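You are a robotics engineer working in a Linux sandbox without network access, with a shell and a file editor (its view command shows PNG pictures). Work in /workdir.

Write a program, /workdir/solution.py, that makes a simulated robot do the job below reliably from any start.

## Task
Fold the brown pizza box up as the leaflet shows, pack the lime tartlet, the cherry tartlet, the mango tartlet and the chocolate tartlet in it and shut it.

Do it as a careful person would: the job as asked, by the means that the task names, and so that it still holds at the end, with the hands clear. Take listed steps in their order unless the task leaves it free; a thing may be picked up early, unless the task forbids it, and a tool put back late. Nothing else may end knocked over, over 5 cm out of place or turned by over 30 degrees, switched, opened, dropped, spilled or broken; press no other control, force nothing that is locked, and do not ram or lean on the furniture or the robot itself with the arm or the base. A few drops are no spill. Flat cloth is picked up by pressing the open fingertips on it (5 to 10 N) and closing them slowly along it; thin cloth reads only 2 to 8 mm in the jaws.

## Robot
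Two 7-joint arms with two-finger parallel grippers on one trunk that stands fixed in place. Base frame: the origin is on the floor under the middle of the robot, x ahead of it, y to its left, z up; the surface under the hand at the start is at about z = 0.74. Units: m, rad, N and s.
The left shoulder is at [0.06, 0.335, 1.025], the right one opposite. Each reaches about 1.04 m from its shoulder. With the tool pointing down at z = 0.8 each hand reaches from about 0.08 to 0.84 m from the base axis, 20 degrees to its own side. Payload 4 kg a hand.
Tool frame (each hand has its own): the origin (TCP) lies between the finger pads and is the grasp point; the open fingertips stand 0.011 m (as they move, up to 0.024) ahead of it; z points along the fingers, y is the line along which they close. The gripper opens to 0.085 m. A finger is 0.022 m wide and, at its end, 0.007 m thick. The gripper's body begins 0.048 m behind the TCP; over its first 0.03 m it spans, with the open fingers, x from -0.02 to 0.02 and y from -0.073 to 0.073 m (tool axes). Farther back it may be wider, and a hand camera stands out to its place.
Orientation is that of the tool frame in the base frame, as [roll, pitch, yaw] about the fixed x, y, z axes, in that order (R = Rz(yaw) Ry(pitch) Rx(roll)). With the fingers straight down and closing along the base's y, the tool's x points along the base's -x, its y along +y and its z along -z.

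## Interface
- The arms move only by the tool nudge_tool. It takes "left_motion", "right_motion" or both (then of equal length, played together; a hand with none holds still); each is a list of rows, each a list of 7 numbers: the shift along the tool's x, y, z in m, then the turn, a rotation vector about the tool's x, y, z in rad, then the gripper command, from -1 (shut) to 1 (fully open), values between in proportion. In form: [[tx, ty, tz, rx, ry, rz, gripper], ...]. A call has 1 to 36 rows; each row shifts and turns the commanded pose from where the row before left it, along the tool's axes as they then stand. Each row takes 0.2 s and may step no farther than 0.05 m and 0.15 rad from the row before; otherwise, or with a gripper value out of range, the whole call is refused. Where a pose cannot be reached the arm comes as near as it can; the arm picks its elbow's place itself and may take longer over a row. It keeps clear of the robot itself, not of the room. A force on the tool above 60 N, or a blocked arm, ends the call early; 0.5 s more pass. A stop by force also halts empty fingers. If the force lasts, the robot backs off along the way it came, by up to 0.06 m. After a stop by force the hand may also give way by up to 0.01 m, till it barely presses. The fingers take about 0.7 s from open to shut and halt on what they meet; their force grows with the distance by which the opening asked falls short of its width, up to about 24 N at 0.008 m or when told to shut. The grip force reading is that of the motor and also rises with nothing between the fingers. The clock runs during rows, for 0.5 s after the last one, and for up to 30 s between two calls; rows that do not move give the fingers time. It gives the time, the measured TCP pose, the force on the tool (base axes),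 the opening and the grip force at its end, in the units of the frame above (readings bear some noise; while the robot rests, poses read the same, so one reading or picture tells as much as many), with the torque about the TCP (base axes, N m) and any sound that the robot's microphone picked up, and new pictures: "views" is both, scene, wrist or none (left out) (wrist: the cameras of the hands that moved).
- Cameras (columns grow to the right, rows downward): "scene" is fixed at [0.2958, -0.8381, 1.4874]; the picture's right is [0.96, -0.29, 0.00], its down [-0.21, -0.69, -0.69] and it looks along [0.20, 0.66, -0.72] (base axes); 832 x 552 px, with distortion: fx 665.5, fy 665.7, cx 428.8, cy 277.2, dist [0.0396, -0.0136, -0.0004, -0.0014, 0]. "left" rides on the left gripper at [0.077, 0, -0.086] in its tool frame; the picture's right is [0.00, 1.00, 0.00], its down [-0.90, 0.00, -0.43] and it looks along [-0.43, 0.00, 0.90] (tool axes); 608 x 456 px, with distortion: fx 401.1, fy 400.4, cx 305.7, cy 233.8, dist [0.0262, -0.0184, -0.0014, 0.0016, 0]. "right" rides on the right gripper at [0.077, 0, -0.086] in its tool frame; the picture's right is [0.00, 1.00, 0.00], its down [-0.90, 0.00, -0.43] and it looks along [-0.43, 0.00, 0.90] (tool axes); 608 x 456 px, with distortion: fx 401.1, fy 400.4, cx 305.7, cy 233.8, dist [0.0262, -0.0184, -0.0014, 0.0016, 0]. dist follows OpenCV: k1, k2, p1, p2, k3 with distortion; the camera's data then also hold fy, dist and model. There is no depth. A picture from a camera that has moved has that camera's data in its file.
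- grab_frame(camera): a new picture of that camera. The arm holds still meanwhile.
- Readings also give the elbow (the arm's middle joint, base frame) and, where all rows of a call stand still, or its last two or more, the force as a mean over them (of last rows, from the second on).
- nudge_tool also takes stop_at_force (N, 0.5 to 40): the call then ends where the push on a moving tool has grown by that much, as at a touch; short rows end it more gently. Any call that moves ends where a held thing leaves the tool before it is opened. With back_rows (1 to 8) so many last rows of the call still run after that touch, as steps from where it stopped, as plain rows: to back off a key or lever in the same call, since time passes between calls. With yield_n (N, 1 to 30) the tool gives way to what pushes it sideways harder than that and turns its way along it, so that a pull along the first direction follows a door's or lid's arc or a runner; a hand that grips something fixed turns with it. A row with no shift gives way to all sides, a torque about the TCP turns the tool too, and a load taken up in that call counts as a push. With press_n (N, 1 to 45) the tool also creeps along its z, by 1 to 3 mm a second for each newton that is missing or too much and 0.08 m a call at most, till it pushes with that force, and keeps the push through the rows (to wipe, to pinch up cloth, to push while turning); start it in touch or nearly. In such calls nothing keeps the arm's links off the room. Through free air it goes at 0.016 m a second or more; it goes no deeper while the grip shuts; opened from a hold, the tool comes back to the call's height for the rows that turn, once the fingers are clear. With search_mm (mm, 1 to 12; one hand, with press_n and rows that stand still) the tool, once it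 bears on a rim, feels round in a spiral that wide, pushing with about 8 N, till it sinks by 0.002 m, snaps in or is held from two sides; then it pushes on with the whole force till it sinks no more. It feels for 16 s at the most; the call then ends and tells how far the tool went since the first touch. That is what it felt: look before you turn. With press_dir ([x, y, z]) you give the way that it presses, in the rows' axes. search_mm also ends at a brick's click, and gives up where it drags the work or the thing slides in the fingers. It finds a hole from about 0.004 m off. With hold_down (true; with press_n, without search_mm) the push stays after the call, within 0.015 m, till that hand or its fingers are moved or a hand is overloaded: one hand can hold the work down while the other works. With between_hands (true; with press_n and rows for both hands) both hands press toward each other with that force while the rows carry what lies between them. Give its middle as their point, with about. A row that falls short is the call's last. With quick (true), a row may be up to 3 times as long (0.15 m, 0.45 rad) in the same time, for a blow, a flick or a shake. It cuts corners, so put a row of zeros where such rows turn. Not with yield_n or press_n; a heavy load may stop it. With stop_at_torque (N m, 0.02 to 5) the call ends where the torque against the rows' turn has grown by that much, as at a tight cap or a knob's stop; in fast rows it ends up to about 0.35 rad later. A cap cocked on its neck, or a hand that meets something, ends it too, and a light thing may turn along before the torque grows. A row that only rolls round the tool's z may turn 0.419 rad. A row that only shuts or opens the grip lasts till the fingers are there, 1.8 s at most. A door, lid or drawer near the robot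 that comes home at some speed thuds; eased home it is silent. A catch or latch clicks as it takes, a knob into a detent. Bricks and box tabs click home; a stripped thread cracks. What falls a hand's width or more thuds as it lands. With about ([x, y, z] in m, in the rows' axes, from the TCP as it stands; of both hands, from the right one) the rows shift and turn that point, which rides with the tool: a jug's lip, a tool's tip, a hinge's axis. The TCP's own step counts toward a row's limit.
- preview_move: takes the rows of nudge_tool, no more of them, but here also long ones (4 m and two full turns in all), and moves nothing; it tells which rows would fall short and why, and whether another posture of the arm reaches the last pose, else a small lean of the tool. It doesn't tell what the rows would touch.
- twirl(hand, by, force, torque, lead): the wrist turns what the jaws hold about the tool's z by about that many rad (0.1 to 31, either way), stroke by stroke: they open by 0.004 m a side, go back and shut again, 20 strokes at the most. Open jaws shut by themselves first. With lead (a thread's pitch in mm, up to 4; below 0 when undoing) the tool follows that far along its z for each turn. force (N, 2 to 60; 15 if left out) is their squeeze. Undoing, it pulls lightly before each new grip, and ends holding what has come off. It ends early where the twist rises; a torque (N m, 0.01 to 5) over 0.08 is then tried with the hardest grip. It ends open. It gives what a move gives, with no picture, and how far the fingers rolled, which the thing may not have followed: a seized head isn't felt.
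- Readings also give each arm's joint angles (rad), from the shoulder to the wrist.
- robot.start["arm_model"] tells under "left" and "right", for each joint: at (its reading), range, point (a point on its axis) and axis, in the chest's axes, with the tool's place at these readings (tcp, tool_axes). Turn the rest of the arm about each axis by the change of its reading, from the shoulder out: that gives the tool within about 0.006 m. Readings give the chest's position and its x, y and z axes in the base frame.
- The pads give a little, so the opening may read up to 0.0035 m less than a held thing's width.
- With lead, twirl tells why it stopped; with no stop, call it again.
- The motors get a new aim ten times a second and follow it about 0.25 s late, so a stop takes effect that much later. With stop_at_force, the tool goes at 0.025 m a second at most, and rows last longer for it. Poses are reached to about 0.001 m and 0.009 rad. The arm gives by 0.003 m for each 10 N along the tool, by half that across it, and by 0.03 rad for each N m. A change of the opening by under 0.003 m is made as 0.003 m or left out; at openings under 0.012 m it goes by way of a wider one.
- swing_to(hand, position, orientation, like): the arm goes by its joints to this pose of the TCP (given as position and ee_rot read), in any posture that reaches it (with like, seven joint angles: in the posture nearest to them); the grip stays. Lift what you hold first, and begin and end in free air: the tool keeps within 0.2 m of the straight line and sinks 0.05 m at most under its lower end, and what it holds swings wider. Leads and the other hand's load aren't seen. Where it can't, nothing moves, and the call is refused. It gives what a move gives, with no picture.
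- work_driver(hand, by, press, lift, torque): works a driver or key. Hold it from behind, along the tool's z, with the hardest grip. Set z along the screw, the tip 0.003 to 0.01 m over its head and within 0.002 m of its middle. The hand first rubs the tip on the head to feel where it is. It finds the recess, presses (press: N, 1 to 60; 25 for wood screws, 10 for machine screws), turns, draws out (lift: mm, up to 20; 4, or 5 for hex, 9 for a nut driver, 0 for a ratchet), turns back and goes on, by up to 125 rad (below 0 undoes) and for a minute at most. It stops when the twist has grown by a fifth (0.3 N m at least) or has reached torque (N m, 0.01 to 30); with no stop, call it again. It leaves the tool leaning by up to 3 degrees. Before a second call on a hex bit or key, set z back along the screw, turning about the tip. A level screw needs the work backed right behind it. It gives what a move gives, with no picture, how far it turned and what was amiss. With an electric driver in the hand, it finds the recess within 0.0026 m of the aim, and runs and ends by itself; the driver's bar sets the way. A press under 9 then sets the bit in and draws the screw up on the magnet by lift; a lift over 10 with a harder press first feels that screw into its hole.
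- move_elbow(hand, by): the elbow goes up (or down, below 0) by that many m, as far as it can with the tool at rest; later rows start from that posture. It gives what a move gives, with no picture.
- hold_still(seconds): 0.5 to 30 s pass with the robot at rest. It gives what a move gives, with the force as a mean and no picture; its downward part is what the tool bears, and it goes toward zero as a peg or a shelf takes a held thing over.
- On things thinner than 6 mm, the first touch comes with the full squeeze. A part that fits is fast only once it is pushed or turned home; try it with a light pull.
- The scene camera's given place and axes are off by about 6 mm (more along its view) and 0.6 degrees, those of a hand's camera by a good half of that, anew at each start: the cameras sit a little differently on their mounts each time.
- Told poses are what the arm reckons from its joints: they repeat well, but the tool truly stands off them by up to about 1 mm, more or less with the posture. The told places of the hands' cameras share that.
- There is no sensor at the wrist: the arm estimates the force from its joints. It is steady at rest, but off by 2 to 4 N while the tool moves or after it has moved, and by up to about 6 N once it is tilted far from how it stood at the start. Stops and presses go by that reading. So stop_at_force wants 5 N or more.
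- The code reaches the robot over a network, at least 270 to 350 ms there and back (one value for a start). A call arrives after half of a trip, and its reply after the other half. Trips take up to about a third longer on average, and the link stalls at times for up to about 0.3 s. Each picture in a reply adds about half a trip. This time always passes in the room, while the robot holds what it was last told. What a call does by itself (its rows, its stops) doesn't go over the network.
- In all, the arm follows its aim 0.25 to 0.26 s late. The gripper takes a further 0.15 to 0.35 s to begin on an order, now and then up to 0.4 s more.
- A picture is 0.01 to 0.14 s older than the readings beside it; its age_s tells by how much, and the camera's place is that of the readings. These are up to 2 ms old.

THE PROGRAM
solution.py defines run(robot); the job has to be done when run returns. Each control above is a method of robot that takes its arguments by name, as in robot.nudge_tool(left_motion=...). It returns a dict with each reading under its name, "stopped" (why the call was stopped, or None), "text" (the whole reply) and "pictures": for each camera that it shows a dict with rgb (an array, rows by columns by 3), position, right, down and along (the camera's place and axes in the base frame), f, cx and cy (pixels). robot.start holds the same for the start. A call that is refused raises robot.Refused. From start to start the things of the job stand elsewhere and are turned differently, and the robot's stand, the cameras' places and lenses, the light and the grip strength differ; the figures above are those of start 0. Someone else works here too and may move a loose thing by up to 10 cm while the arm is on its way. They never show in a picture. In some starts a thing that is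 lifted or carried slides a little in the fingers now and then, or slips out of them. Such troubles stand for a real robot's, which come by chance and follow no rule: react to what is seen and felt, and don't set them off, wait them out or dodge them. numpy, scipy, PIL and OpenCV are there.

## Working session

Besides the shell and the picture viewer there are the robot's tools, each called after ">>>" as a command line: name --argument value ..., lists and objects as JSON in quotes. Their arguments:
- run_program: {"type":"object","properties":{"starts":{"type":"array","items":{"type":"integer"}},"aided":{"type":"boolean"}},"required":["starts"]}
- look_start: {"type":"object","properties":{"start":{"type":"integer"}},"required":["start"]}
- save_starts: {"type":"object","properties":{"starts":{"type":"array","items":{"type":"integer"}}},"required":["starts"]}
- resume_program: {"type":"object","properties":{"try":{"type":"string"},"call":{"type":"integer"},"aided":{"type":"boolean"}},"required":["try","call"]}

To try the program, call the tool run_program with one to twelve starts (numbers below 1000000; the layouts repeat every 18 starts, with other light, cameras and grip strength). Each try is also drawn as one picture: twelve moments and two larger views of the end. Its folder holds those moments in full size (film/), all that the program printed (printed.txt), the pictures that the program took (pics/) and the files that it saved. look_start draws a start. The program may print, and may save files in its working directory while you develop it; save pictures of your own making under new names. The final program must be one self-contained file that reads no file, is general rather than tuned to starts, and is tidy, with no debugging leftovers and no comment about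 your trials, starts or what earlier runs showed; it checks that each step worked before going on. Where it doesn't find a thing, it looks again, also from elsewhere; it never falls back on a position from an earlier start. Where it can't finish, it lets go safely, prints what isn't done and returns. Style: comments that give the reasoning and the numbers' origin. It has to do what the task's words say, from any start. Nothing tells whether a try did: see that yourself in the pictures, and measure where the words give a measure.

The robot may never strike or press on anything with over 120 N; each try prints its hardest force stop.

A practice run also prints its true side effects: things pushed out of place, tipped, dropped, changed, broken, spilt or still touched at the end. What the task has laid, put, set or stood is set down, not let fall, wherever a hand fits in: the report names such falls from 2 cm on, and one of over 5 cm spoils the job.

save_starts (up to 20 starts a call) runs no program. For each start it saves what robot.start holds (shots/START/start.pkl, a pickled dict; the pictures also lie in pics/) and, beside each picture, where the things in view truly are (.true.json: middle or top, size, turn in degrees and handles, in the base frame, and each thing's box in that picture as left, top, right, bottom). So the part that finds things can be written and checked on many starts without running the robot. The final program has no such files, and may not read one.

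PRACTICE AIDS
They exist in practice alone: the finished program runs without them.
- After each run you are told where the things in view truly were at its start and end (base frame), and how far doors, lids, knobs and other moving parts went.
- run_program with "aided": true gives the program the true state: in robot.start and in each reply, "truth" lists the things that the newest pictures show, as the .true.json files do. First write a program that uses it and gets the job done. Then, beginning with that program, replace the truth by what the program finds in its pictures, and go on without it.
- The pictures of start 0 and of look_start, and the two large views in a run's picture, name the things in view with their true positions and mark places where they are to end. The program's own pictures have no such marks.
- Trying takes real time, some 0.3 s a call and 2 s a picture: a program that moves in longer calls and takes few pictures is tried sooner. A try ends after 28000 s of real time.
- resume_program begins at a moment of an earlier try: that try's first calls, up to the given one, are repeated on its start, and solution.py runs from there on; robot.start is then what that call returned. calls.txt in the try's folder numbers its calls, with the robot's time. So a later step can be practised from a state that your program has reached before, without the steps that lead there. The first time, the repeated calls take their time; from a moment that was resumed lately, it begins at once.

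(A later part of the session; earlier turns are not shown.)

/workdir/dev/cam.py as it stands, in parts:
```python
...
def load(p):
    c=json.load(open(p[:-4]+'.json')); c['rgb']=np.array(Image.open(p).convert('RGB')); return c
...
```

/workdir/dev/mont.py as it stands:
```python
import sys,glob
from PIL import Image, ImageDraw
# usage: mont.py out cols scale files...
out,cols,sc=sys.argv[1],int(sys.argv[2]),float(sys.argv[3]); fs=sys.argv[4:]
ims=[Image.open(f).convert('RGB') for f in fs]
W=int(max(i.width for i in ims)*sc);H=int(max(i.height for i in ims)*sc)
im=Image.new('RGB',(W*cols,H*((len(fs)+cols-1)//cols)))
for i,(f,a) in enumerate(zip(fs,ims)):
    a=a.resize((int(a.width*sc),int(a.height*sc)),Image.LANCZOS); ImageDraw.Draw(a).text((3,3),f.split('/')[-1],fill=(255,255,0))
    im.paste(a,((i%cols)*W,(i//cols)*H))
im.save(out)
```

>>> run_program --starts '[0,3,4,5,15,16]' --aided true

```text
start 0: the program ran to its end; ended at 8 s after 6 calls; force stops 0; side effects: none; picture: runs/061_start0/film.png
truly, at the start (base frame, m): brown pizza box middle [0.473, -0.071, 0.741], turned 163.0 degrees; lime tartlet middle [0.546, 0.23, 0.755], turned 13.0 degrees; brown pizza box inside top [0.473, -0.073, 0.743], turned 163.0 degrees; cherry tartlet middle [0.511, -0.523, 0.755], turned -168.0 degrees; mango tartlet middle [0.749, 0.186, 0.755], turned -150.0 degrees; chocolate tartlet middle [0.661, -0.372, 0.755], turned 172.0 degrees; brown pizza box inner wall middle [0.521, 0.089, 0.741], turned to 0.0 degrees (shut 90.0, open 0.0); brown pizza box wall top middle [0.514, 0.066, 0.741], turned to 0.0 degrees (shut 90.0, open 0.0); brown pizza box front wall middle [0.507, 0.042, 0.741], turned to -0.0 degrees (shut 90.0, open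 0.0); brown pizza box right front ear middle [0.399, 0.076, 0.741], turned to 0.0 degrees (shut 90.0, open 0.0); brown pizza box left front ear middle [0.616, 0.012, 0.741], turned to -0.0 degrees (shut 90.0, open 0.0); brown pizza box lid middle [0.407, -0.293, 0.741], turned to 0.0 degrees (shut 90.0, open 0.0); brown pizza box left lid wing middle [0.505, -0.325, 0.741], turned to 0.0 degrees (shut 90.0, open 0.0); brown pizza box right side middle [0.365, -0.039, 0.741], turned to 0.0 degrees (shut 90.0, open 0.0); brown pizza box lid flap middle [0.376, -0.397, 0.741], turned to 0.0 degrees (shut 90.0, open 0.0); brown pizza box back wall middle [0.439, -0.185, 0.741], turned to -0.0 degrees (shut 90.0, open 0.0)
truly, at the end (base frame, m): brown pizza box middle [0.473, -0.071, 0.741], turned 163.0 degrees; lime tartlet middle [0.546, 0.23, 0.755], turned 13.0 degrees; brown pizza box inside top [0.473, -0.073, 0.743], turned 163.0 degrees; cherry tartlet middle [0.511, -0.523, 0.755], turned -168.0 degrees; mango tartlet middle [0.749, 0.186, 0.755], turned -150.0 degrees; chocolate tartlet middle [0.661, -0.372, 0.755], turned 172.0 degrees; brown pizza box lid middle [0.407, -0.293, 0.741], turned to 0.0 degrees (shut 90.0, open 0.0); brown pizza box front wall middle [0.507, 0.042, 0.741], turned to -0.0 degrees (shut 90.0, open 0.0); brown pizza box left lid wing middle [0.505, -0.325, 0.741], turned to 0.0 degrees (shut 90.0, open 0.0); brown pizza box lid flap middle [0.376, -0.397, 0.741], turned to 0.0 degrees (shut 90.0, open 0.0); brown pizza box right side middle [0.365, -0.039, 0.741], turned to 0.0 degrees (shut 90.0, open 0.0); brown pizza box wall top middle [0.514, 0.066, 0.741], turned to 0.0 degrees (shut 90.0, open 0.0); brown pizza box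 right front ear middle [0.399, 0.076, 0.741], turned to 0.0 degrees (shut 90.0, open 0.0); brown pizza box inner wall middle [0.521, 0.089, 0.741], turned to 0.0 degrees (shut 90.0, open 0.0); brown pizza box right lid wing middle [0.307, -0.266, 0.741], turned to 0.0 degrees (shut 90.0, open 0.0); brown pizza box back wall middle [0.439, -0.185, 0.741], turned to -0.0 degrees (shut 90.0, open 0.0)
truly, parts that move: brown pizza box inner wall turns from 90 (shut) to 0 (open) degrees: 0 at the start, 0 to 0 on the way, 0 at the end; brown pizza box wall top turns from 90 (shut) to 0 (open) degrees: 0 at the start, 0 to 0 on the way, 0 at the end; brown pizza box front wall turns from 90 (shut) to 0 (open) degrees: -0 at the start, -0 to -0 on the way, -0 at the end; brown pizza box right front ear turns from 90 (shut) to 0 (open) degrees: 0 at the start, 0 to 0 on the way, 0 at the end; brown pizza box left front ear turns from 90 (shut) to 0 (open) degrees: -0 at the start, -0 to -0 on the way, -0 at the end; brown pizza box lid turns from 90 (shut) to 0 (open) degrees: 0 at the start, 0 to 0 on the way, 0 at the end; brown pizza box left lid wing turns from 90 (shut) to 0 (open) degrees: 0 at the start, 0 to 0 on the way, 0 at the end; brown pizza box right side turns from 90 (shut) to 0 (open) degrees: 0 at the start, 0 to 0 on the way, 0 at the end
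time_s: 6.8
left_position: [0.4644, -0.022, 0.9934]
left_ee_rot: [3.142, 0.004, -1.571]
left_ft_force: [-0.8, 1.7, -0.5]
left_mean force: [0.2, 1.04, -0.28]
left_moment: [-0.21, -0.04, 0.08]
left_finger_gap: 0.0
left_grip_force: 19.0
left_joint angles: [0.548, 0.606, -0.312, 1.215, 0.182, 1.349, 0.723]
left_elbow: [0.2661, 0.2109, 1.372]
right_position: [0.4202, -0.3198, 0.9938]
right_ee_rot: [3.14, 0.0, 1.571]
right_ft_force: [1.4, 0.5, -0.8]
right_mean force: [1.63, 0.19, -1.03]
right_moment: [-0.04, 0.24, 0.17]
right_finger_gap: 0.0
right_grip_force: 17.3
right_joint angles: [-0.775, 0.34, -1.042, 1.812, 0.319, 1.169, 1.203]
right_elbow: [0.1512, -0.431, 1.423]
left joints allow a turn about the tool's z of: [2.793, -4.538]
right joints allow a turn about the tool's z of: [4.538, -2.793]
chest position: [0.0, 0.0001, 1.0249]
chest axes: [[1.0, 0.0, 0.0], [0.0, 1.0, 0.0], [0.0, 0.0, 1.0]]
['box', 'lime tartlet', 'inside', 'cherry tartlet', 'mango tartlet', 'chocolate tartlet', 'inner wall', 'wall top', 'front wall', 'right front ear', 'left front ear', 'lid', 'left lid wing', 'right side', 'lid flap', 'back wall', 'right lid wing', 'right back ear', 'left back ear']

start 3: the program ran to its end; ended at 8 s after 6 calls; force stops 0; side effects: none; picture: runs/061_start3/film.png
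truly, at the start (base frame, m): brown pizza box middle [0.575, -0.197, 0.741], turned -5.0 degrees; lime tartlet middle [0.761, 0.269, 0.755], turned -99.0 degrees; brown pizza box inside top [0.575, -0.195, 0.743], turned -5.0 degrees; cherry tartlet middle [0.64, -0.5, 0.755], turned -70.0 degrees; mango tartlet middle [0.596, 0.292, 0.755], turned 106.0 degrees; chocolate tartlet middle [0.786, -0.383, 0.755], turned -86.0 degrees; brown pizza box lid flap middle [0.607, 0.142, 0.741], turned to 0.0 degrees (shut 90.0, open 0.0); brown pizza box left lid wing middle [0.493, 0.046, 0.741], turned to 0.0 degrees (shut 90.0, open 0.0); brown pizza box lid middle [0.596, 0.034, 0.741], turned to 0.0 degrees (shut 90.0, open 0.0); brown pizza box right lid wing middle [0.7, 0.027, 0.741], turned to 0.0 degrees (shut 90.0, open 0.0); brown pizza box left back ear middle [0.473, -0.069, 0.741], turned to 0.0 degrees (shut 90.0, open 0.0); brown pizza box left front ear middle [0.451, -0.306, 0.741], turned to -0.0 degrees (shut 90.0, open 0.0); brown pizza box back wall middle [0.586, -0.079, 0.741], turned to -0.0 degrees (shut 90.0, open 0.0); brown pizza box left side middle [0.462, -0.186, 0.741], turned to 0.0 degrees (shut 90.0, open 0.0); brown pizza box front wall middle [0.563, -0.314, 0.741], turned to -0.0 degrees (shut 90.0, open 0.0); brown pizza box wall top middle [0.561, -0.339, 0.741], turned to 0.0 degrees (shut 90.0, open 0.0)
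truly, at the end (base frame, m): brown pizza box middle [0.575, -0.197, 0.741], turned -5.0 degrees; lime tartlet middle [0.761, 0.269, 0.755], turned -99.0 degrees; brown pizza box inside top [0.575, -0.195, 0.743], turned -5.0 degrees; cherry tartlet middle [0.64, -0.5, 0.755], turned -70.0 degrees; mango tartlet middle [0.596, 0.292, 0.755], turned 106.0 degrees; chocolate tartlet middle [0.786, -0.383, 0.755], turned -86.0 degrees; brown pizza box lid middle [0.596, 0.034, 0.741], turned to 0.0 degrees (shut 90.0, open 0.0); brown pizza box front wall middle [0.563, -0.314, 0.741], turned to -0.0 degrees (shut 90.0, open 0.0); brown pizza box lid flap middle [0.607, 0.142, 0.741], turned to 0.0 degrees (shut 90.0, open 0.0); brown pizza box wall top middle [0.561, -0.339, 0.741], turned to 0.0 degrees (shut 90.0, open 0.0); brown pizza box left lid wing middle [0.493, 0.046, 0.741], turned to 0.0 degrees (shut 90.0, open 0.0); brown pizza box right lid wing middle [0.7, 0.027, 0.741], turned to 0.0 degrees (shut 90.0, open 0.0); brown pizza box right side middle [0.687, -0.207, 0.741], turned to 0.0 degrees (shut 90.0, open 0.0); brown pizza box inner wall middle [0.559, -0.363, 0.741], turned to 0.0 degrees (shut 90.0, open 0.0); brown pizza box right front ear middle [0.676, -0.327, 0.741], turned to -0.0 degrees (shut 90.0, open 0.0); brown pizza box left side middle [0.462, -0.186, 0.741], turned to 0.0 degrees (shut 90.0, open 0.0)
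truly, parts that move: brown pizza box lid flap turns from 90 (shut) to 0 (open) degrees: 0 at the start, 0 to 0 on the way, 0 at the end; brown pizza box left lid wing turns from 90 (shut) to 0 (open) degrees: 0 at the start, 0 to 0 on the way, 0 at the end; brown pizza box lid turns from 90 (shut) to 0 (open) degrees: 0 at the start, 0 to 0 on the way, 0 at the end; brown pizza box right lid wing turns from 90 (shut) to 0 (open) degrees: 0 at the start, 0 to 0 on the way, 0 at the end; brown pizza box left back ear turns from 90 (shut) to 0 (open) degrees: 0 at the start, 0 to 0 on the way, 0 at the end; brown pizza box left front ear turns from 90 (shut) to 0 (open) degrees: -0 at the start, -0 to -0 on the way, -0 at the end; brown pizza box back wall turns from 90 (shut) to 0 (open) degrees: -0 at the start, -0 to -0 on the way, -0 at the end; brown pizza box left side turns from 90 (shut) to 0 (open) degrees: 0 at the start, 0 to 0 on the way, 0 at the end
time_s: 6.7
left_position: [0.591, 0.0592, 0.9931]
left_ee_rot: [3.138, -0.002, -1.571]
left_ft_force: [-0.5, 0.8, 0.8]
left_mean force: [0.1, 0.3, 1.0]
left_moment: [0.02, -0.07, 0.21]
left_finger_gap: 0.0
left_grip_force: 32.2
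left_joint angles: [0.37, 0.756, -0.232, 0.927, 0.155, 1.477, 1.014]
left_elbow: [0.33, 0.2309, 1.3319]
right_position: [0.5781, -0.2437, 0.9936]
right_ee_rot: [-3.138, 0.0, 1.574]
right_ft_force: [0.1, 0.9, 1.5]
right_mean force: [0.09, 0.79, 1.39]
right_moment: [-0.25, 0.14, 0.22]
right_finger_gap: 0.0
right_grip_force: 29.1
right_joint angles: [-0.243, 0.679, -0.787, 1.25, 0.466, 1.398, 1.066]
right_elbow: [0.311, -0.4, 1.3551]
left joints allow a turn about the tool's z of: [2.269, -4.538]
right joints allow a turn about the tool's z of: [5.236, -2.269]
chest position: [0.0001, -0.0, 1.0249]
chest axes: [[1.0, 0.0, 0.0], [0.0, 1.0, 0.0], [0.0, 0.0, 1.0]]
['box', 'lime tartlet', 'inside', 'cherry tartlet', 'mango tartlet', 'chocolate tartlet', 'lid flap', 'left lid wing', 'lid', 'right lid wing', 'left back ear', 'left front ear', 'back wall', 'left side', 'front wall', 'wall top', 'inner wall', 'right side', 'right front ear']

start 4: the program crashed; ended at 6 s after 4 calls; force stops 0; side effects: none; picture: runs/061_start4/film.png
truly, at the start (base frame, m): brown pizza box middle [0.507, -0.144, 0.741], turned 14.0 degrees; lime tartlet middle [0.624, 0.248, 0.755], turned -44.0 degrees; brown pizza box inside top [0.506, -0.142, 0.743], turned 14.0 degrees; cherry tartlet middle [0.565, -0.374, 0.755], turned -65.0 degrees; mango tartlet middle [0.834, 0.117, 0.755], turned -2.0 degrees; chocolate tartlet middle [0.689, -0.41, 0.755], turned 116.0 degrees; brown pizza box lid middle [0.449, 0.08, 0.741], turned to -0.0 degrees (shut 90.0, open 0.0); brown pizza box back wall middle [0.477, -0.029, 0.741], turned to -0.0 degrees (shut 90.0, open 0.0); brown pizza box right lid wing middle [0.549, 0.109, 0.741], turned to 0.0 degrees (shut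 90.0, open 0.0); brown pizza box left lid wing middle [0.348, 0.057, 0.741], turned to 0.0 degrees (shut 90.0, open 0.0); brown pizza box lid flap middle [0.422, 0.185, 0.741], turned to 0.0 degrees (shut 90.0, open 0.0); brown pizza box right back ear middle [0.587, -0.002, 0.741], turned to 0.0 degrees (shut 90.0, open 0.0); brown pizza box left back ear middle [0.368, -0.058, 0.741], turned to 0.0 degrees (shut 90.0, open 0.0); brown pizza box right side middle [0.616, -0.115, 0.741], turned to 0.0 degrees (shut 90.0, open 0.0); brown pizza box left side middle [0.397, -0.172, 0.741], turned to 0.0 degrees (shut 90.0, open 0.0); brown pizza box inner wall middle [0.549, -0.306, 0.741], turned to 0.0 degrees (shut 90.0, open 0.0)
truly, at the end (base frame, m): brown pizza box middle [0.507, -0.144, 0.741], turned 14.0 degrees; lime tartlet middle [0.624, 0.248, 0.755], turned -44.0 degrees; brown pizza box inside top [0.506, -0.142, 0.743], turned 14.0 degrees; cherry tartlet middle [0.565, -0.374, 0.755], turned -65.0 degrees; mango tartlet middle [0.834, 0.117, 0.755], turned -2.0 degrees; chocolate tartlet middle [0.689, -0.41, 0.755], turned 116.0 degrees; brown pizza box lid flap middle [0.422, 0.185, 0.741], turned to 0.0 degrees (shut 90.0, open 0.0); brown pizza box lid middle [0.449, 0.08, 0.741], turned to -0.0 degrees (shut 90.0, open 0.0); brown pizza box left front ear middle [0.427, -0.288, 0.741], turned to 0.0 degrees (shut 90.0, open 0.0); brown pizza box left side middle [0.397, -0.172, 0.741], turned to 0.0 degrees (shut 90.0, open 0.0); brown pizza box front wall middle [0.536, -0.258, 0.741], turned to -0.0 degrees (shut 90.0, open 0.0); brown pizza box right lid wing middle [0.549, 0.109, 0.741], turned to 0.0 degrees (shut 90.0, open 0.0); brown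 pizza box wall top middle [0.543, -0.282, 0.741], turned to -0.0 degrees (shut 90.0, open 0.0); brown pizza box left lid wing middle [0.348, 0.057, 0.741], turned to 0.0 degrees (shut 90.0, open 0.0); brown pizza box inner wall middle [0.549, -0.306, 0.741], turned to 0.0 degrees (shut 90.0, open 0.0); brown pizza box back wall middle [0.477, -0.029, 0.741], turned to -0.0 degrees (shut 90.0, open 0.0)
truly, parts that move: brown pizza box lid turns from 90 (shut) to 0 (open) degrees: -0 at the start, -0 to -0 on the way, -0 at the end; brown pizza box back wall turns from 90 (shut) to 0 (open) degrees: -0 at the start, -0 to -0 on the way, -0 at the end; brown pizza box right lid wing turns from 90 (shut) to 0 (open) degrees: 0 at the start, 0 to 0 on the way, 0 at the end; brown pizza box left lid wing turns from 90 (shut) to 0 (open) degrees: 0 at the start, 0 to 0 on the way, 0 at the end; brown pizza box lid flap turns from 90 (shut) to 0 (open) degrees: 0 at the start, 0 to 0 on the way, 0 at the end; brown pizza box right back ear turns from 90 (shut) to 0 (open) degrees: 0 at the start, 0 to 0 on the way, 0 at the end; brown pizza box left back ear turns from 90 (shut) to 0 (open) degrees: 0 at the start, 0 to 0 on the way, 0 at the end; brown pizza box right side turns from 90 (shut) to 0 (open) degrees: 0 at the start, 0 to 0 on the way, 0 at the end
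Traceback (most recent call last):
  File "solution.py", line 203, in run
    a.move({F:[Way(p(0,30,230)-77*Y,-Z,Y),Way(rows=2)],L:[Way(p(0,180,230)+77*Y,-Z,-Y),Way(rows=2)]},step=45); shoot()
    ~~~~~~^^^^^^^^^^^^^^^^^^^^^^^^^^^^^^^^^^^^^^^^^^^^^^^^^^^^^^^^^^^^^^^^^^^^^^^^^^^^^^^^^^^^^^^^^^^^^^^^^^^
  File "solution.py", line 185, in move
    raise Trouble('a move ended early (%s)' % (self.reply['stopped'] or 'out of reach'))
<run_path>.Trouble: a move ended early (out of reach)

start 5: the program ran to its end; ended at 8 s after 6 calls; force stops 0; side effects: none; picture: runs/061_start5/film.png
truly, at the start (base frame, m): brown pizza box middle [0.601, 0.109, 0.741], turned 36.0 degrees; lime tartlet middle [0.603, 0.505, 0.755], turned -14.0 degrees; brown pizza box inside top [0.6, 0.11, 0.743], turned 36.0 degrees; cherry tartlet middle [0.638, -0.334, 0.755], turned 28.0 degrees; mango tartlet middle [0.761, 0.412, 0.755], turned 68.0 degrees; chocolate tartlet middle [0.624, -0.173, 0.755], turned -174.0 degrees; brown pizza box left side middle [0.509, 0.043, 0.741], turned to 0.0 degrees (shut 90.0, open 0.0); brown pizza box left front ear middle [0.58, -0.055, 0.741], turned to 0.0 degrees (shut 90.0, open 0.0); brown pizza box lid middle [0.467, 0.297, 0.741], turned to 0.0 degrees (shut 90.0, open 0.0); brown pizza box back wall middle [0.532, 0.205, 0.741], turned to -0.0 degrees (shut 90.0, open 0.0); brown pizza box left lid wing middle [0.381, 0.239, 0.741], turned to 0.0 degrees (shut 90.0, open 0.0); brown pizza box left back ear middle [0.441, 0.139, 0.741], turned to 0.0 degrees (shut 90.0, open 0.0); brown pizza box right lid wing middle [0.549, 0.359, 0.741], turned to 0.0 degrees (shut 90.0, open 0.0); brown pizza box right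 back ear middle [0.625, 0.27, 0.741], turned to 0.0 degrees (shut 90.0, open 0.0); brown pizza box lid flap middle [0.403, 0.385, 0.741], turned to 0.0 degrees (shut 90.0, open 0.0); brown pizza box front wall middle [0.67, 0.013, 0.741], turned to -0.0 degrees (shut 90.0, open 0.0)
truly, at the end (base frame, m): brown pizza box middle [0.601, 0.109, 0.741], turned 36.0 degrees; lime tartlet middle [0.603, 0.505, 0.755], turned -14.0 degrees; brown pizza box inside top [0.6, 0.11, 0.743], turned 36.0 degrees; cherry tartlet middle [0.638, -0.334, 0.755], turned 28.0 degrees; mango tartlet middle [0.761, 0.412, 0.755], turned 68.0 degrees; chocolate tartlet middle [0.624, -0.173, 0.755], turned -174.0 degrees; brown pizza box lid middle [0.467, 0.297, 0.741], turned to 0.0 degrees (shut 90.0, open 0.0); brown pizza box right lid wing middle [0.549, 0.359, 0.741], turned to 0.0 degrees (shut 90.0, open 0.0); brown pizza box left side middle [0.509, 0.043, 0.741], turned to 0.0 degrees (shut 90.0, open 0.0); brown pizza box front wall middle [0.67, 0.013, 0.741], turned to -0.0 degrees (shut 90.0, open 0.0); brown pizza box lid flap middle [0.403, 0.385, 0.741], turned to 0.0 degrees (shut 90.0, open 0.0); brown pizza box left front ear middle [0.58, -0.055, 0.741], turned to 0.0 degrees (shut 90.0, open 0.0); brown pizza box wall top middle [0.685, -0.008, 0.741], turned to 0.0 degrees (shut 90.0, open 0.0); brown pizza box back wall middle [0.532, 0.205, 0.741], turned to -0.0 degrees (shut 90.0, open 0.0); brown pizza box inner wall middle [0.699, -0.027, 0.741], turned to 0.0 degrees (shut 90.0, open 0.0); brown pizza box right back ear middle [0.625, 0.27, 0.741], turned to 0.0 degrees (shut 90.0, open 0.0)
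truly, parts that move: brown pizza box left side turns from 90 (shut) to 0 (open) degrees: 0 at the start, 0 to 0 on the way, 0 at the end; brown pizza box left front ear turns from 90 (shut) to 0 (open) degrees: 0 at the start, 0 to 0 on the way, 0 at the end; brown pizza box lid turns from 90 (shut) to 0 (open) degrees: 0 at the start, 0 to 0 on the way, 0 at the end; brown pizza box back wall turns from 90 (shut) to 0 (open) degrees: -0 at the start, -0 to -0 on the way, -0 at the end; brown pizza box left lid wing turns from 90 (shut) to 0 (open) degrees: 0 at the start, 0 to 0 on the way, 0 at the end; brown pizza box left back ear turns from 90 (shut) to 0 (open) degrees: 0 at the start, 0 to 0 on the way, 0 at the end; brown pizza box right lid wing turns from 90 (shut) to 0 (open) degrees: 0 at the start, 0 to 0 on the way, 0 at the end; brown pizza box right back ear turns from 90 (shut) to 0 (open) degrees: 0 at the start, 0 to 0 on the way, 0 at the end
time_s: 6.5
left_position: [0.4951, 0.3319, 0.9939]
left_ee_rot: [-3.142, -0.004, -1.571]
left_ft_force: [-0.4, -1.4, 1.3]
left_mean force: [-0.28, -1.42, 1.07]
left_moment: [0.25, -0.02, -0.2]
left_finger_gap: 0.0
left_grip_force: 13.6
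left_joint angles: [-0.344, 0.391, -0.476, 1.593, 0.185, 1.203, 1.403]
left_elbow: [0.2058, 0.3889, 1.415]
right_position: [0.5834, 0.0562, 0.9945]
right_ee_rot: [-3.14, 0.0, 1.572]
right_ft_force: [-1.3, 0.7, 0.0]
right_mean force: [-1.39, 0.86, 0.81]
right_moment: [-0.13, -0.15, -0.01]
right_finger_gap: 0.0
right_grip_force: 17.2
right_joint angles: [0.635, 0.93, 0.009, 0.552, -0.009, 1.66, 0.942]
right_elbow: [0.3349, -0.1339, 1.2762]
left joints allow a turn about the tool's z of: [2.443, -5.76]
right joints allow a turn about the tool's z of: [4.189, -2.269]
chest position: [-0.0002, -0.0, 1.0247]
chest axes: [[1.0, 0.0, 0.0], [0.0, 1.0, 0.0], [0.0, 0.0, 1.0]]
['box', 'lime tartlet', 'inside', 'cherry tartlet', 'mango tartlet', 'chocolate tartlet', 'left side', 'left front ear', 'lid', 'back wall', 'left lid wing', 'left back ear', 'right lid wing', 'right back ear', 'lid flap', 'front wall', 'wall top', 'inner wall']

start 15: the program ran to its end; ended at 8 s after 6 calls; force stops 0; side effects: none; picture: runs/061_start15/film.png
truly, at the start (base frame, m): brown pizza box middle [0.645, -0.053, 0.741], turned -8.0 degrees; lime tartlet middle [0.539, 0.329, 0.755], turned -127.0 degrees; brown pizza box inside top [0.646, -0.051, 0.743], turned -8.0 degrees; cherry tartlet middle [0.613, -0.382, 0.755], turned -115.0 degrees; mango tartlet middle [0.727, 0.367, 0.755], turned 175.0 degrees; chocolate tartlet middle [0.733, -0.299, 0.755], turned 100.0 degrees; brown pizza box left front ear middle [0.517, -0.157, 0.741], turned to -0.0 degrees (shut 90.0, open 0.0); brown pizza box inner wall middle [0.622, -0.219, 0.741], turned to 0.0 degrees (shut 90.0, open 0.0); brown pizza box wall top middle [0.626, -0.195, 0.741], turned to 0.0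 degrees (shut 90.0, open 0.0); brown pizza box front wall middle [0.629, -0.17, 0.741], turned to -0.0 degrees (shut 90.0, open 0.0); brown pizza box left lid wing middle [0.575, 0.193, 0.741], turned to 0.0 degrees (shut 90.0, open 0.0); brown pizza box left back ear middle [0.55, 0.079, 0.741], turned to 0.0 degrees (shut 90.0, open 0.0); brown pizza box lid middle [0.677, 0.176, 0.741], turned to 0.0 degrees (shut 90.0, open 0.0); brown pizza box back wall middle [0.662, 0.064, 0.741], turned to -0.0 degrees (shut 90.0, open 0.0); brown pizza box left side middle [0.533, -0.038, 0.741], turned to 0.0 degrees (shut 90.0, open 0.0); brown pizza box right front ear middle [0.741, -0.188, 0.741], turned to -0.0 degrees (shut 90.0, open 0.0)
truly, at the end (base frame, m): brown pizza box middle [0.645, -0.053, 0.741], turned -8.0 degrees; lime tartlet middle [0.539, 0.329, 0.755], turned -127.0 degrees; brown pizza box inside top [0.646, -0.051, 0.743], turned -8.0 degrees; cherry tartlet middle [0.613, -0.382, 0.755], turned -115.0 degrees; mango tartlet middle [0.727, 0.367, 0.755], turned 175.0 degrees; chocolate tartlet middle [0.733, -0.299, 0.755], turned 100.0 degrees; brown pizza box lid middle [0.677, 0.176, 0.741], turned to 0.0 degrees (shut 90.0, open 0.0); brown pizza box front wall middle [0.629, -0.17, 0.741], turned to -0.0 degrees (shut 90.0, open 0.0); brown pizza box lid flap middle [0.692, 0.284, 0.741], turned to 0.0 degrees (shut 90.0, open 0.0); brown pizza box wall top middle [0.626, -0.195, 0.741], turned to 0.0 degrees (shut 90.0, open 0.0); brown pizza box left lid wing middle [0.575, 0.193, 0.741], turned to 0.0 degrees (shut 90.0, open 0.0); brown pizza box right side middle [0.758, -0.069, 0.741], turned to 0.0 degrees (shut 90.0, open 0.0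); brown pizza box right lid wing middle [0.78, 0.165, 0.741], turned to 0.0 degrees (shut 90.0, open 0.0); brown pizza box inner wall middle [0.622, -0.219, 0.741], turned to 0.0 degrees (shut 90.0, open 0.0); brown pizza box right front ear middle [0.741, -0.188, 0.741], turned to -0.0 degrees (shut 90.0, open 0.0); brown pizza box left side middle [0.533, -0.038, 0.741], turned to 0.0 degrees (shut 90.0, open 0.0)
truly, parts that move: brown pizza box left front ear turns from 90 (shut) to 0 (open) degrees: -0 at the start, -0 to -0 on the way, -0 at the end; brown pizza box inner wall turns from 90 (shut) to 0 (open) degrees: 0 at the start, 0 to 0 on the way, 0 at the end; brown pizza box wall top turns from 90 (shut) to 0 (open) degrees: 0 at the start, 0 to 0 on the way, 0 at the end; brown pizza box front wall turns from 90 (shut) to 0 (open) degrees: -0 at the start, -0 to -0 on the way, -0 at the end; brown pizza box left lid wing turns from 90 (shut) to 0 (open) degrees: 0 at the start, 0 to 0 on the way, 0 at the end; brown pizza box left back ear turns from 90 (shut) to 0 (open) degrees: 0 at the start, 0 to 0 on the way, 0 at the end; brown pizza box lid turns from 90 (shut) to 0 (open) degrees: 0 at the start, 0 to 0 on the way, 0 at the end; brown pizza box back wall turns from 90 (shut) to 0 (open) degrees: -0 at the start, -0 to -0 on the way, -0 at the end
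time_s: 6.9
left_position: [0.6699, 0.2023, 0.9945]
left_ee_rot: [3.14, -0.002, -1.571]
left_ft_force: [-0.8, 1.3, -1.0]
left_mean force: [-0.48, 1.14, -0.69]
left_moment: [-0.32, 0.07, 0.15]
left_finger_gap: 0.0
left_grip_force: 28.0
left_joint angles: [0.126, 0.838, -0.225, 0.761, 0.164, 1.557, 1.29]
left_elbow: [0.3701, 0.2959, 1.3071]
right_position: [0.6488, -0.0997, 0.993]
right_ee_rot: [-3.138, 0.002, 1.57]
right_ft_force: [-0.1, 1.1, -0.7]
right_mean force: [-0.14, 0.3, -0.58]
right_moment: [-0.1, 0.07, 0.13]
right_finger_gap: 0.0
right_grip_force: 19.9
right_joint angles: [0.227, 0.904, -0.482, 0.684, 0.372, 1.614, 1.047]
right_elbow: [0.3821, -0.262, 1.2879]
left joints allow a turn about the tool's z of: [1.92, -4.712]
right joints allow a turn about the tool's z of: [4.363, -2.094]
chest position: [0.0, 0.0001, 1.025]
chest axes: [[1.0, 0.0, 0.0], [0.0, 1.0, 0.0], [0.0, 0.0, 1.0]]
['box', 'lime tartlet', 'inside', 'cherry tartlet', 'mango tartlet', 'chocolate tartlet', 'left front ear', 'inner wall', 'wall top', 'front wall', 'left lid wing', 'left back ear', 'lid', 'back wall', 'left side', 'right front ear', 'lid flap', 'right side', 'right lid wing']

start 16: the program ran to its end; ended at 8 s after 6 calls; force stops 0; side effects: none; picture: runs/061_start16/film.png
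truly, at the start (base frame, m): brown pizza box middle [0.542, -0.037, 0.741], turned -16.0 degrees; lime tartlet middle [0.396, 0.157, 0.755], turned -148.0 degrees; brown pizza box inside top [0.543, -0.035, 0.743], turned -16.0 degrees; cherry tartlet middle [0.442, -0.383, 0.755], turned 96.0 degrees; mango tartlet middle [0.639, 0.377, 0.755], turned -12.0 degrees; chocolate tartlet middle [0.523, -0.318, 0.755], turned -8.0 degrees; brown pizza box left back ear middle [0.466, 0.107, 0.741], turned to 0.0 degrees (shut 90.0, open 0.0); brown pizza box back wall middle [0.575, 0.077, 0.741], turned to -0.0 degrees (shut 90.0, open 0.0); brown pizza box left lid wing middle [0.507, 0.217, 0.741], turned to 0.0 degrees (shut 90.0, open 0.0); brown pizza box lid middle [0.606, 0.185, 0.741], turned to 0.0 degrees (shut 90.0, open 0.0); brown pizza box left side middle [0.434, -0.006, 0.741], turned to 0.0 degrees (shut 90.0, open 0.0); brown pizza box right back ear middle [0.683, 0.045, 0.741], turned to 0.0 degrees (shut 90.0, open 0.0); brown pizza box right lid wing middle [0.707, 0.159, 0.741], turned to 0.0 degrees (shut 90.0, open 0.0); brown pizza box inner wall middle [0.496, -0.198, 0.741], turned to 0.0 degrees (shut 90.0, open 0.0); brown pizza box wall top middle [0.503, -0.175, 0.741], turned to 0.0 degrees (shut 90.0, open 0.0); brown pizza box lid flap middle [0.636, 0.29, 0.741], turned to 0.0 degrees (shut 90.0, open 0.0)
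truly, at the end (base frame, m): brown pizza box middle [0.542, -0.037, 0.741], turned -16.0 degrees; lime tartlet middle [0.396, 0.157, 0.755], turned -148.0 degrees; brown pizza box inside top [0.543, -0.035, 0.743], turned -16.0 degrees; cherry tartlet middle [0.442, -0.383, 0.755], turned 96.0 degrees; mango tartlet middle [0.639, 0.377, 0.755], turned -12.0 degrees; chocolate tartlet middle [0.523, -0.318, 0.755], turned -8.0 degrees; brown pizza box lid middle [0.606, 0.185, 0.741], turned to 0.0 degrees (shut 90.0, open 0.0); brown pizza box front wall middle [0.51, -0.151, 0.741], turned to -0.0 degrees (shut 90.0, open 0.0); brown pizza box left lid wing middle [0.507, 0.217, 0.741], turned to 0.0 degrees (shut 90.0, open 0.0); brown pizza box lid flap middle [0.636, 0.29, 0.741], turned to 0.0 degrees (shut 90.0, open 0.0); brown pizza box wall top middle [0.503, -0.175, 0.741], turned to 0.0 degrees (shut 90.0, open 0.0); brown pizza box right side middle [0.651, -0.068, 0.741], turned to 0.0 degrees (shut 90.0, open 0.0); brown pizza box right front ear middle [0.618, -0.184, 0.741], turned to 0.0 degrees (shut 90.0, open 0.0); brown pizza box inner wall middle [0.496, -0.198, 0.741], turned to 0.0 degrees (shut 90.0, open 0.0); brown pizza box right lid wing middle [0.707, 0.159, 0.741], turned to 0.0 degrees (shut 90.0, open 0.0); brown pizza box back wall middle [0.575, 0.077, 0.741], turned to -0.0 degrees (shut 90.0, open 0.0)
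truly, parts that move: brown pizza box left back ear turns from 90 (shut) to 0 (open) degrees: 0 at the start, 0 to 0 on the way, 0 at the end; brown pizza box back wall turns from 90 (shut) to 0 (open) degrees: -0 at the start, -0 to -0 on the way, -0 at the end; brown pizza box left lid wing turns from 90 (shut) to 0 (open) degrees: 0 at the start, 0 to 0 on the way, 0 at the end; brown pizza box lid turns from 90 (shut) to 0 (open) degrees: 0 at the start, 0 to 0 on the way, 0 at the end; brown pizza box left side turns from 90 (shut) to 0 (open) degrees: 0 at the start, 0 to 0 on the way, 0 at the end; brown pizza box right back ear turns from 90 (shut) to 0 (open) degrees: 0 at the start, 0 to 0 on the way, 0 at the end; brown pizza box right lid wing turns from 90 (shut) to 0 (open) degrees: 0 at the start, 0 to 0 on the way, 0 at the end; brown pizza box inner wall turns from 90 (shut) to 0 (open) degrees: 0 at the start, 0 to 0 on the way, 0 at the end
time_s: 7.2
left_position: [0.5915, 0.2131, 0.9939]
left_ee_rot: [3.14, 0.004, -1.569]
left_ft_force: [-0.8, -1.8, -0.9]
left_mean force: [-0.46, -1.81, -0.78]
left_moment: [0.34, -0.09, 0.06]
left_finger_gap: 0.0
left_grip_force: 19.3
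left_joint angles: [0.058, 0.623, -0.3, 1.182, 0.18, 1.363, 1.227]
left_elbow: [0.3041, 0.3219, 1.367]
right_position: [0.5501, -0.0848, 0.9936]
right_ee_rot: [3.14, 0.002, 1.572]
right_ft_force: [0.0, -0.7, -0.8]
right_mean force: [0.03, -0.78, -0.82]
right_moment: [0.16, -0.13, 0.25]
right_finger_gap: 0.0
right_grip_force: 17.7
right_joint angles: [0.14, 0.696, -0.66, 1.159, 0.412, 1.412, 0.827]
right_elbow: [0.325, -0.3, 1.35]
left joints allow a turn about the tool's z of: [2.269, -4.887]
right joints allow a turn about the tool's z of: [4.363, -2.618]
chest position: [-0.0001, 0.0, 1.0249]
chest axes: [[1.0, 0.0, 0.0], [0.0, 1.0, 0.0], [0.0, 0.0, 1.0]]
['box', 'lime tartlet', 'inside', 'cherry tartlet', 'mango tartlet', 'chocolate tartlet', 'left back ear', 'back wall', 'left lid wing', 'lid', 'left side', 'right back ear', 'right lid wing', 'inner wall', 'wall top', 'lid flap', 'left front ear', 'front wall', 'right front ear', 'right side']
```

```bash
cd /workdir; ls -d --time-style=full-iso -l runs/06*; ls runs/061*/pics
```

```text
drwxr-xr-x 4 agent agent 4096 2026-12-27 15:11:25.670543505 +0000 runs/060_start14
drwxr-xr-x 4 agent agent 4096 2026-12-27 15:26:07.918573912 +0000 runs/061_start0
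drwxr-xr-x 4 agent agent 4096 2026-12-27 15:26:42.910575118 +0000 runs/061_start15
drwxr-xr-x 4 agent agent 4096 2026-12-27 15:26:08.782573941 +0000 runs/061_start16
drwxr-xr-x 4 agent agent 4096 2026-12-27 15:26:40.686575041 +0000 runs/061_start3
drwxr-xr-x 4 agent agent 4096 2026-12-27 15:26:05.650573833 +0000 runs/061_start4
drwxr-xr-x 4 agent agent 4096 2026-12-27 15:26:07.022573881 +0000 runs/061_start5
runs/061_start0/pics:
000_left.json
000_left.png
000_right.json
000_right.png
000_scene.json
000_scene.png
002_left.json
002_left.png
003_right.json
003_right.png
006_left.json
006_left.png
007_right.json
007_right.png

runs/061_start15/pics:
000_left.json
000_left.png
000_right.json
000_right.png
000_scene.json
000_scene.png
002_left.json
002_left.png
003_right.json
003_right.png
006_left.json
006_left.png
007_right.json
007_right.png

runs/061_start16/pics:
000_left.json
000_left.png
000_right.json
000_right.png
000_scene.json
000_scene.png
002_left.json
002_left.png
003_right.json
003_right.png
006_left.json
006_left.png
007_right.json
007_right.png

runs/061_start3/pics:
000_left.json
000_left.png
000_right.json
000_right.png
000_scene.json
000_scene.png
002_left.json
002_left.png
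003_right.json
003_right.png
006_left.json
006_left.png
007_right.json
007_right.png

runs/061_start4/pics:
000_left.json
000_left.png
000_right.json
000_right.png
000_scene.json
000_scene.png
002_left.json
002_left.png
003_right.json
003_right.png

runs/061_start5/pics:
000_left.json
000_left.png
000_right.json
000_right.png
000_scene.json
000_scene.png
002_left.json
002_left.png
003_right.json
003_right.png
006_left.json
006_left.png
007_right.json
007_right.png
```

```bash
cd /workdir; python3 dev/mont.py /tmp/m1.png 4 0.7 $(for s in 0 3 5 15; do echo runs/061_start$s/pics/002_left.png runs/061_start$s/pics/003_right.png runs/061_start$s/pics/006_left.png runs/061_start$s/pics/007_right.png; done); python3 -c "
import pickle,numpy as np
for i in range(18):
    s=pickle.load(open(f'shots/{i}/start.pkl','rb')); print(i,np.round(s['left_position'],2),np.round(s['left_joint angles'],1),np.round(s['right_position'],2),np.round(s['right_joint angles'],1),np.round(s['chest position'],3))"; cat runs/061_start4/calls.txt
```

```text
0 [0.52 0.16 0.98] [-0.1  0.6 -0.7  1.4  0.4  1.3  2.4] [ 0.45 -0.3   1.07] [-0.8  0.6 -1.5  1.5  0.6  1.6  2.5] [0.    0.    1.025]
1 [0.44 0.14 1.06] [-0.   0.3 -0.7  1.5  0.2  1.4  2.5] [ 0.5  -0.22  0.99] [-0.4  0.6 -1.   1.5  0.5  1.3  2.4] [-0.     0.     1.025]
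2 [0.43 0.15 1.07] [-0.   0.3 -0.6  1.5  0.2  1.4  2.5] [ 0.48 -0.25  1.04] [-0.6  0.6 -1.3  1.5  0.6  1.5  2.4] [ 0.    -0.     1.025]
3 [0.52 0.15 0.98] [ 0.1  0.6 -0.5  1.4  0.3  1.3  2.6] [ 0.46 -0.29  1.07] [-0.7  0.6 -1.4  1.5  0.6  1.6  2.5] [ 0.    -0.     1.025]
4 [0.46 0.05 0.99] [ 0.4  0.5 -0.3  1.4  0.1  1.2  2.4] [ 0.5  -0.4   1.08] [ 0.5  0.4  1.   1.4 -0.4  1.5 -2.7] [-0.     0.     1.025]
5 [0.48 0.25 1.08] [-0.4  0.4 -0.8  1.4  0.3  1.5  2.7] [ 0.45 -0.07  1.05] [ 0.4  0.4 -0.3  1.3  0.1  1.4  2.4] [-0.    -0.     1.025]
6 [0.44 0.13 1.05] [ 0.1  0.3 -0.6  1.5  0.2  1.4  2.5] [ 0.54 -0.31  0.97] [-0.6  0.7 -1.1  1.5  0.6  1.3  2.6] [-0.     0.     1.025]
7 [0.51 0.19 1.05] [-0.2  0.5 -0.8  1.3  0.4  1.4  2.5] [ 0.51 -0.36  1.03] [ 0.6  0.5  1.1  1.5 -0.5  1.4 -2.6] [0.    0.    1.025]
8 [0.45 0.1  1.05] [ 0.3  0.4 -0.4  1.4  0.2  1.4  2.5] [ 0.51 -0.36  1.02] [ 0.5  0.5  0.9  1.5 -0.4  1.3 -2.7] [-0.    -0.     1.025]
9 [0.5  0.38 0.97] [-0.8  0.7 -1.3  1.6  0.7  1.4  2.6] [ 0.53 -0.11  0.99] [ 0.2  0.6 -0.5  1.3  0.3  1.3  2.5] [0.    0.    1.025]
10 [0.51 0.18 0.98] [-0.1  0.5 -0.7  1.5  0.4  1.3  2.5] [ 0.49 -0.23  1.01] [-0.4  0.6 -1.1  1.5  0.5  1.3  2.5] [ 0.    -0.     1.025]
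11 [0.49 0.22 1.03] [-0.1  0.4 -0.5  1.5  0.2  1.3  2.7] [ 0.51 -0.19  1.04] [-0.2  0.5 -0.8  1.4  0.4  1.4  2.5] [0.    0.    1.025]
12 [0.52 0.17 0.99] [-0.1  0.6 -0.7  1.4  0.4  1.3  2.5] [ 0.51 -0.2   1.04] [-0.2  0.5 -0.9  1.4  0.4  1.4  2.5] [ 0.    -0.     1.025]
13 [0.47 0.27 1.01] [-0.5  0.5 -1.1  1.6  0.4  1.3  2.6] [ 0.49 -0.23  1.02] [-0.4  0.6 -1.1  1.5  0.5  1.4  2.4] [0.    0.    1.025]
14 [0.49 0.22 1.04] [-0.3  0.4 -0.8  1.4  0.3  1.4  2.6] [ 0.52 -0.3   0.98] [-0.5  0.6 -1.   1.5  0.5  1.3  2.6] [0.    0.    1.025]
15 [0.52 0.15 1.01] [ 0.   0.5 -0.6  1.3  0.3  1.4  2.5] [ 0.53 -0.26  0.99] [-0.4  0.6 -0.9  1.5  0.5  1.3  2.5] [0.    0.    1.025]
16 [0.53 0.12 0.98] [ 0.1  0.6 -0.6  1.3  0.3  1.3  2.5] [ 0.54 -0.32  1.01] [-0.6  0.7 -1.1  1.4  0.6  1.4  2.6] [-0.     0.     1.025]
17 [0.51 0.19 1.04] [-0.1  0.5 -0.7  1.4  0.3  1.4  2.6] [ 0.49 -0.24  1.02] [-0.4  0.5 -1.   1.5  0.5  1.4  2.5] [-0.    -0.     1.025]
1 2.6 s nudge_tool
2 3.0 s grab_frame
3 3.7 s grab_frame
4 6.2 s nudge_tool
```

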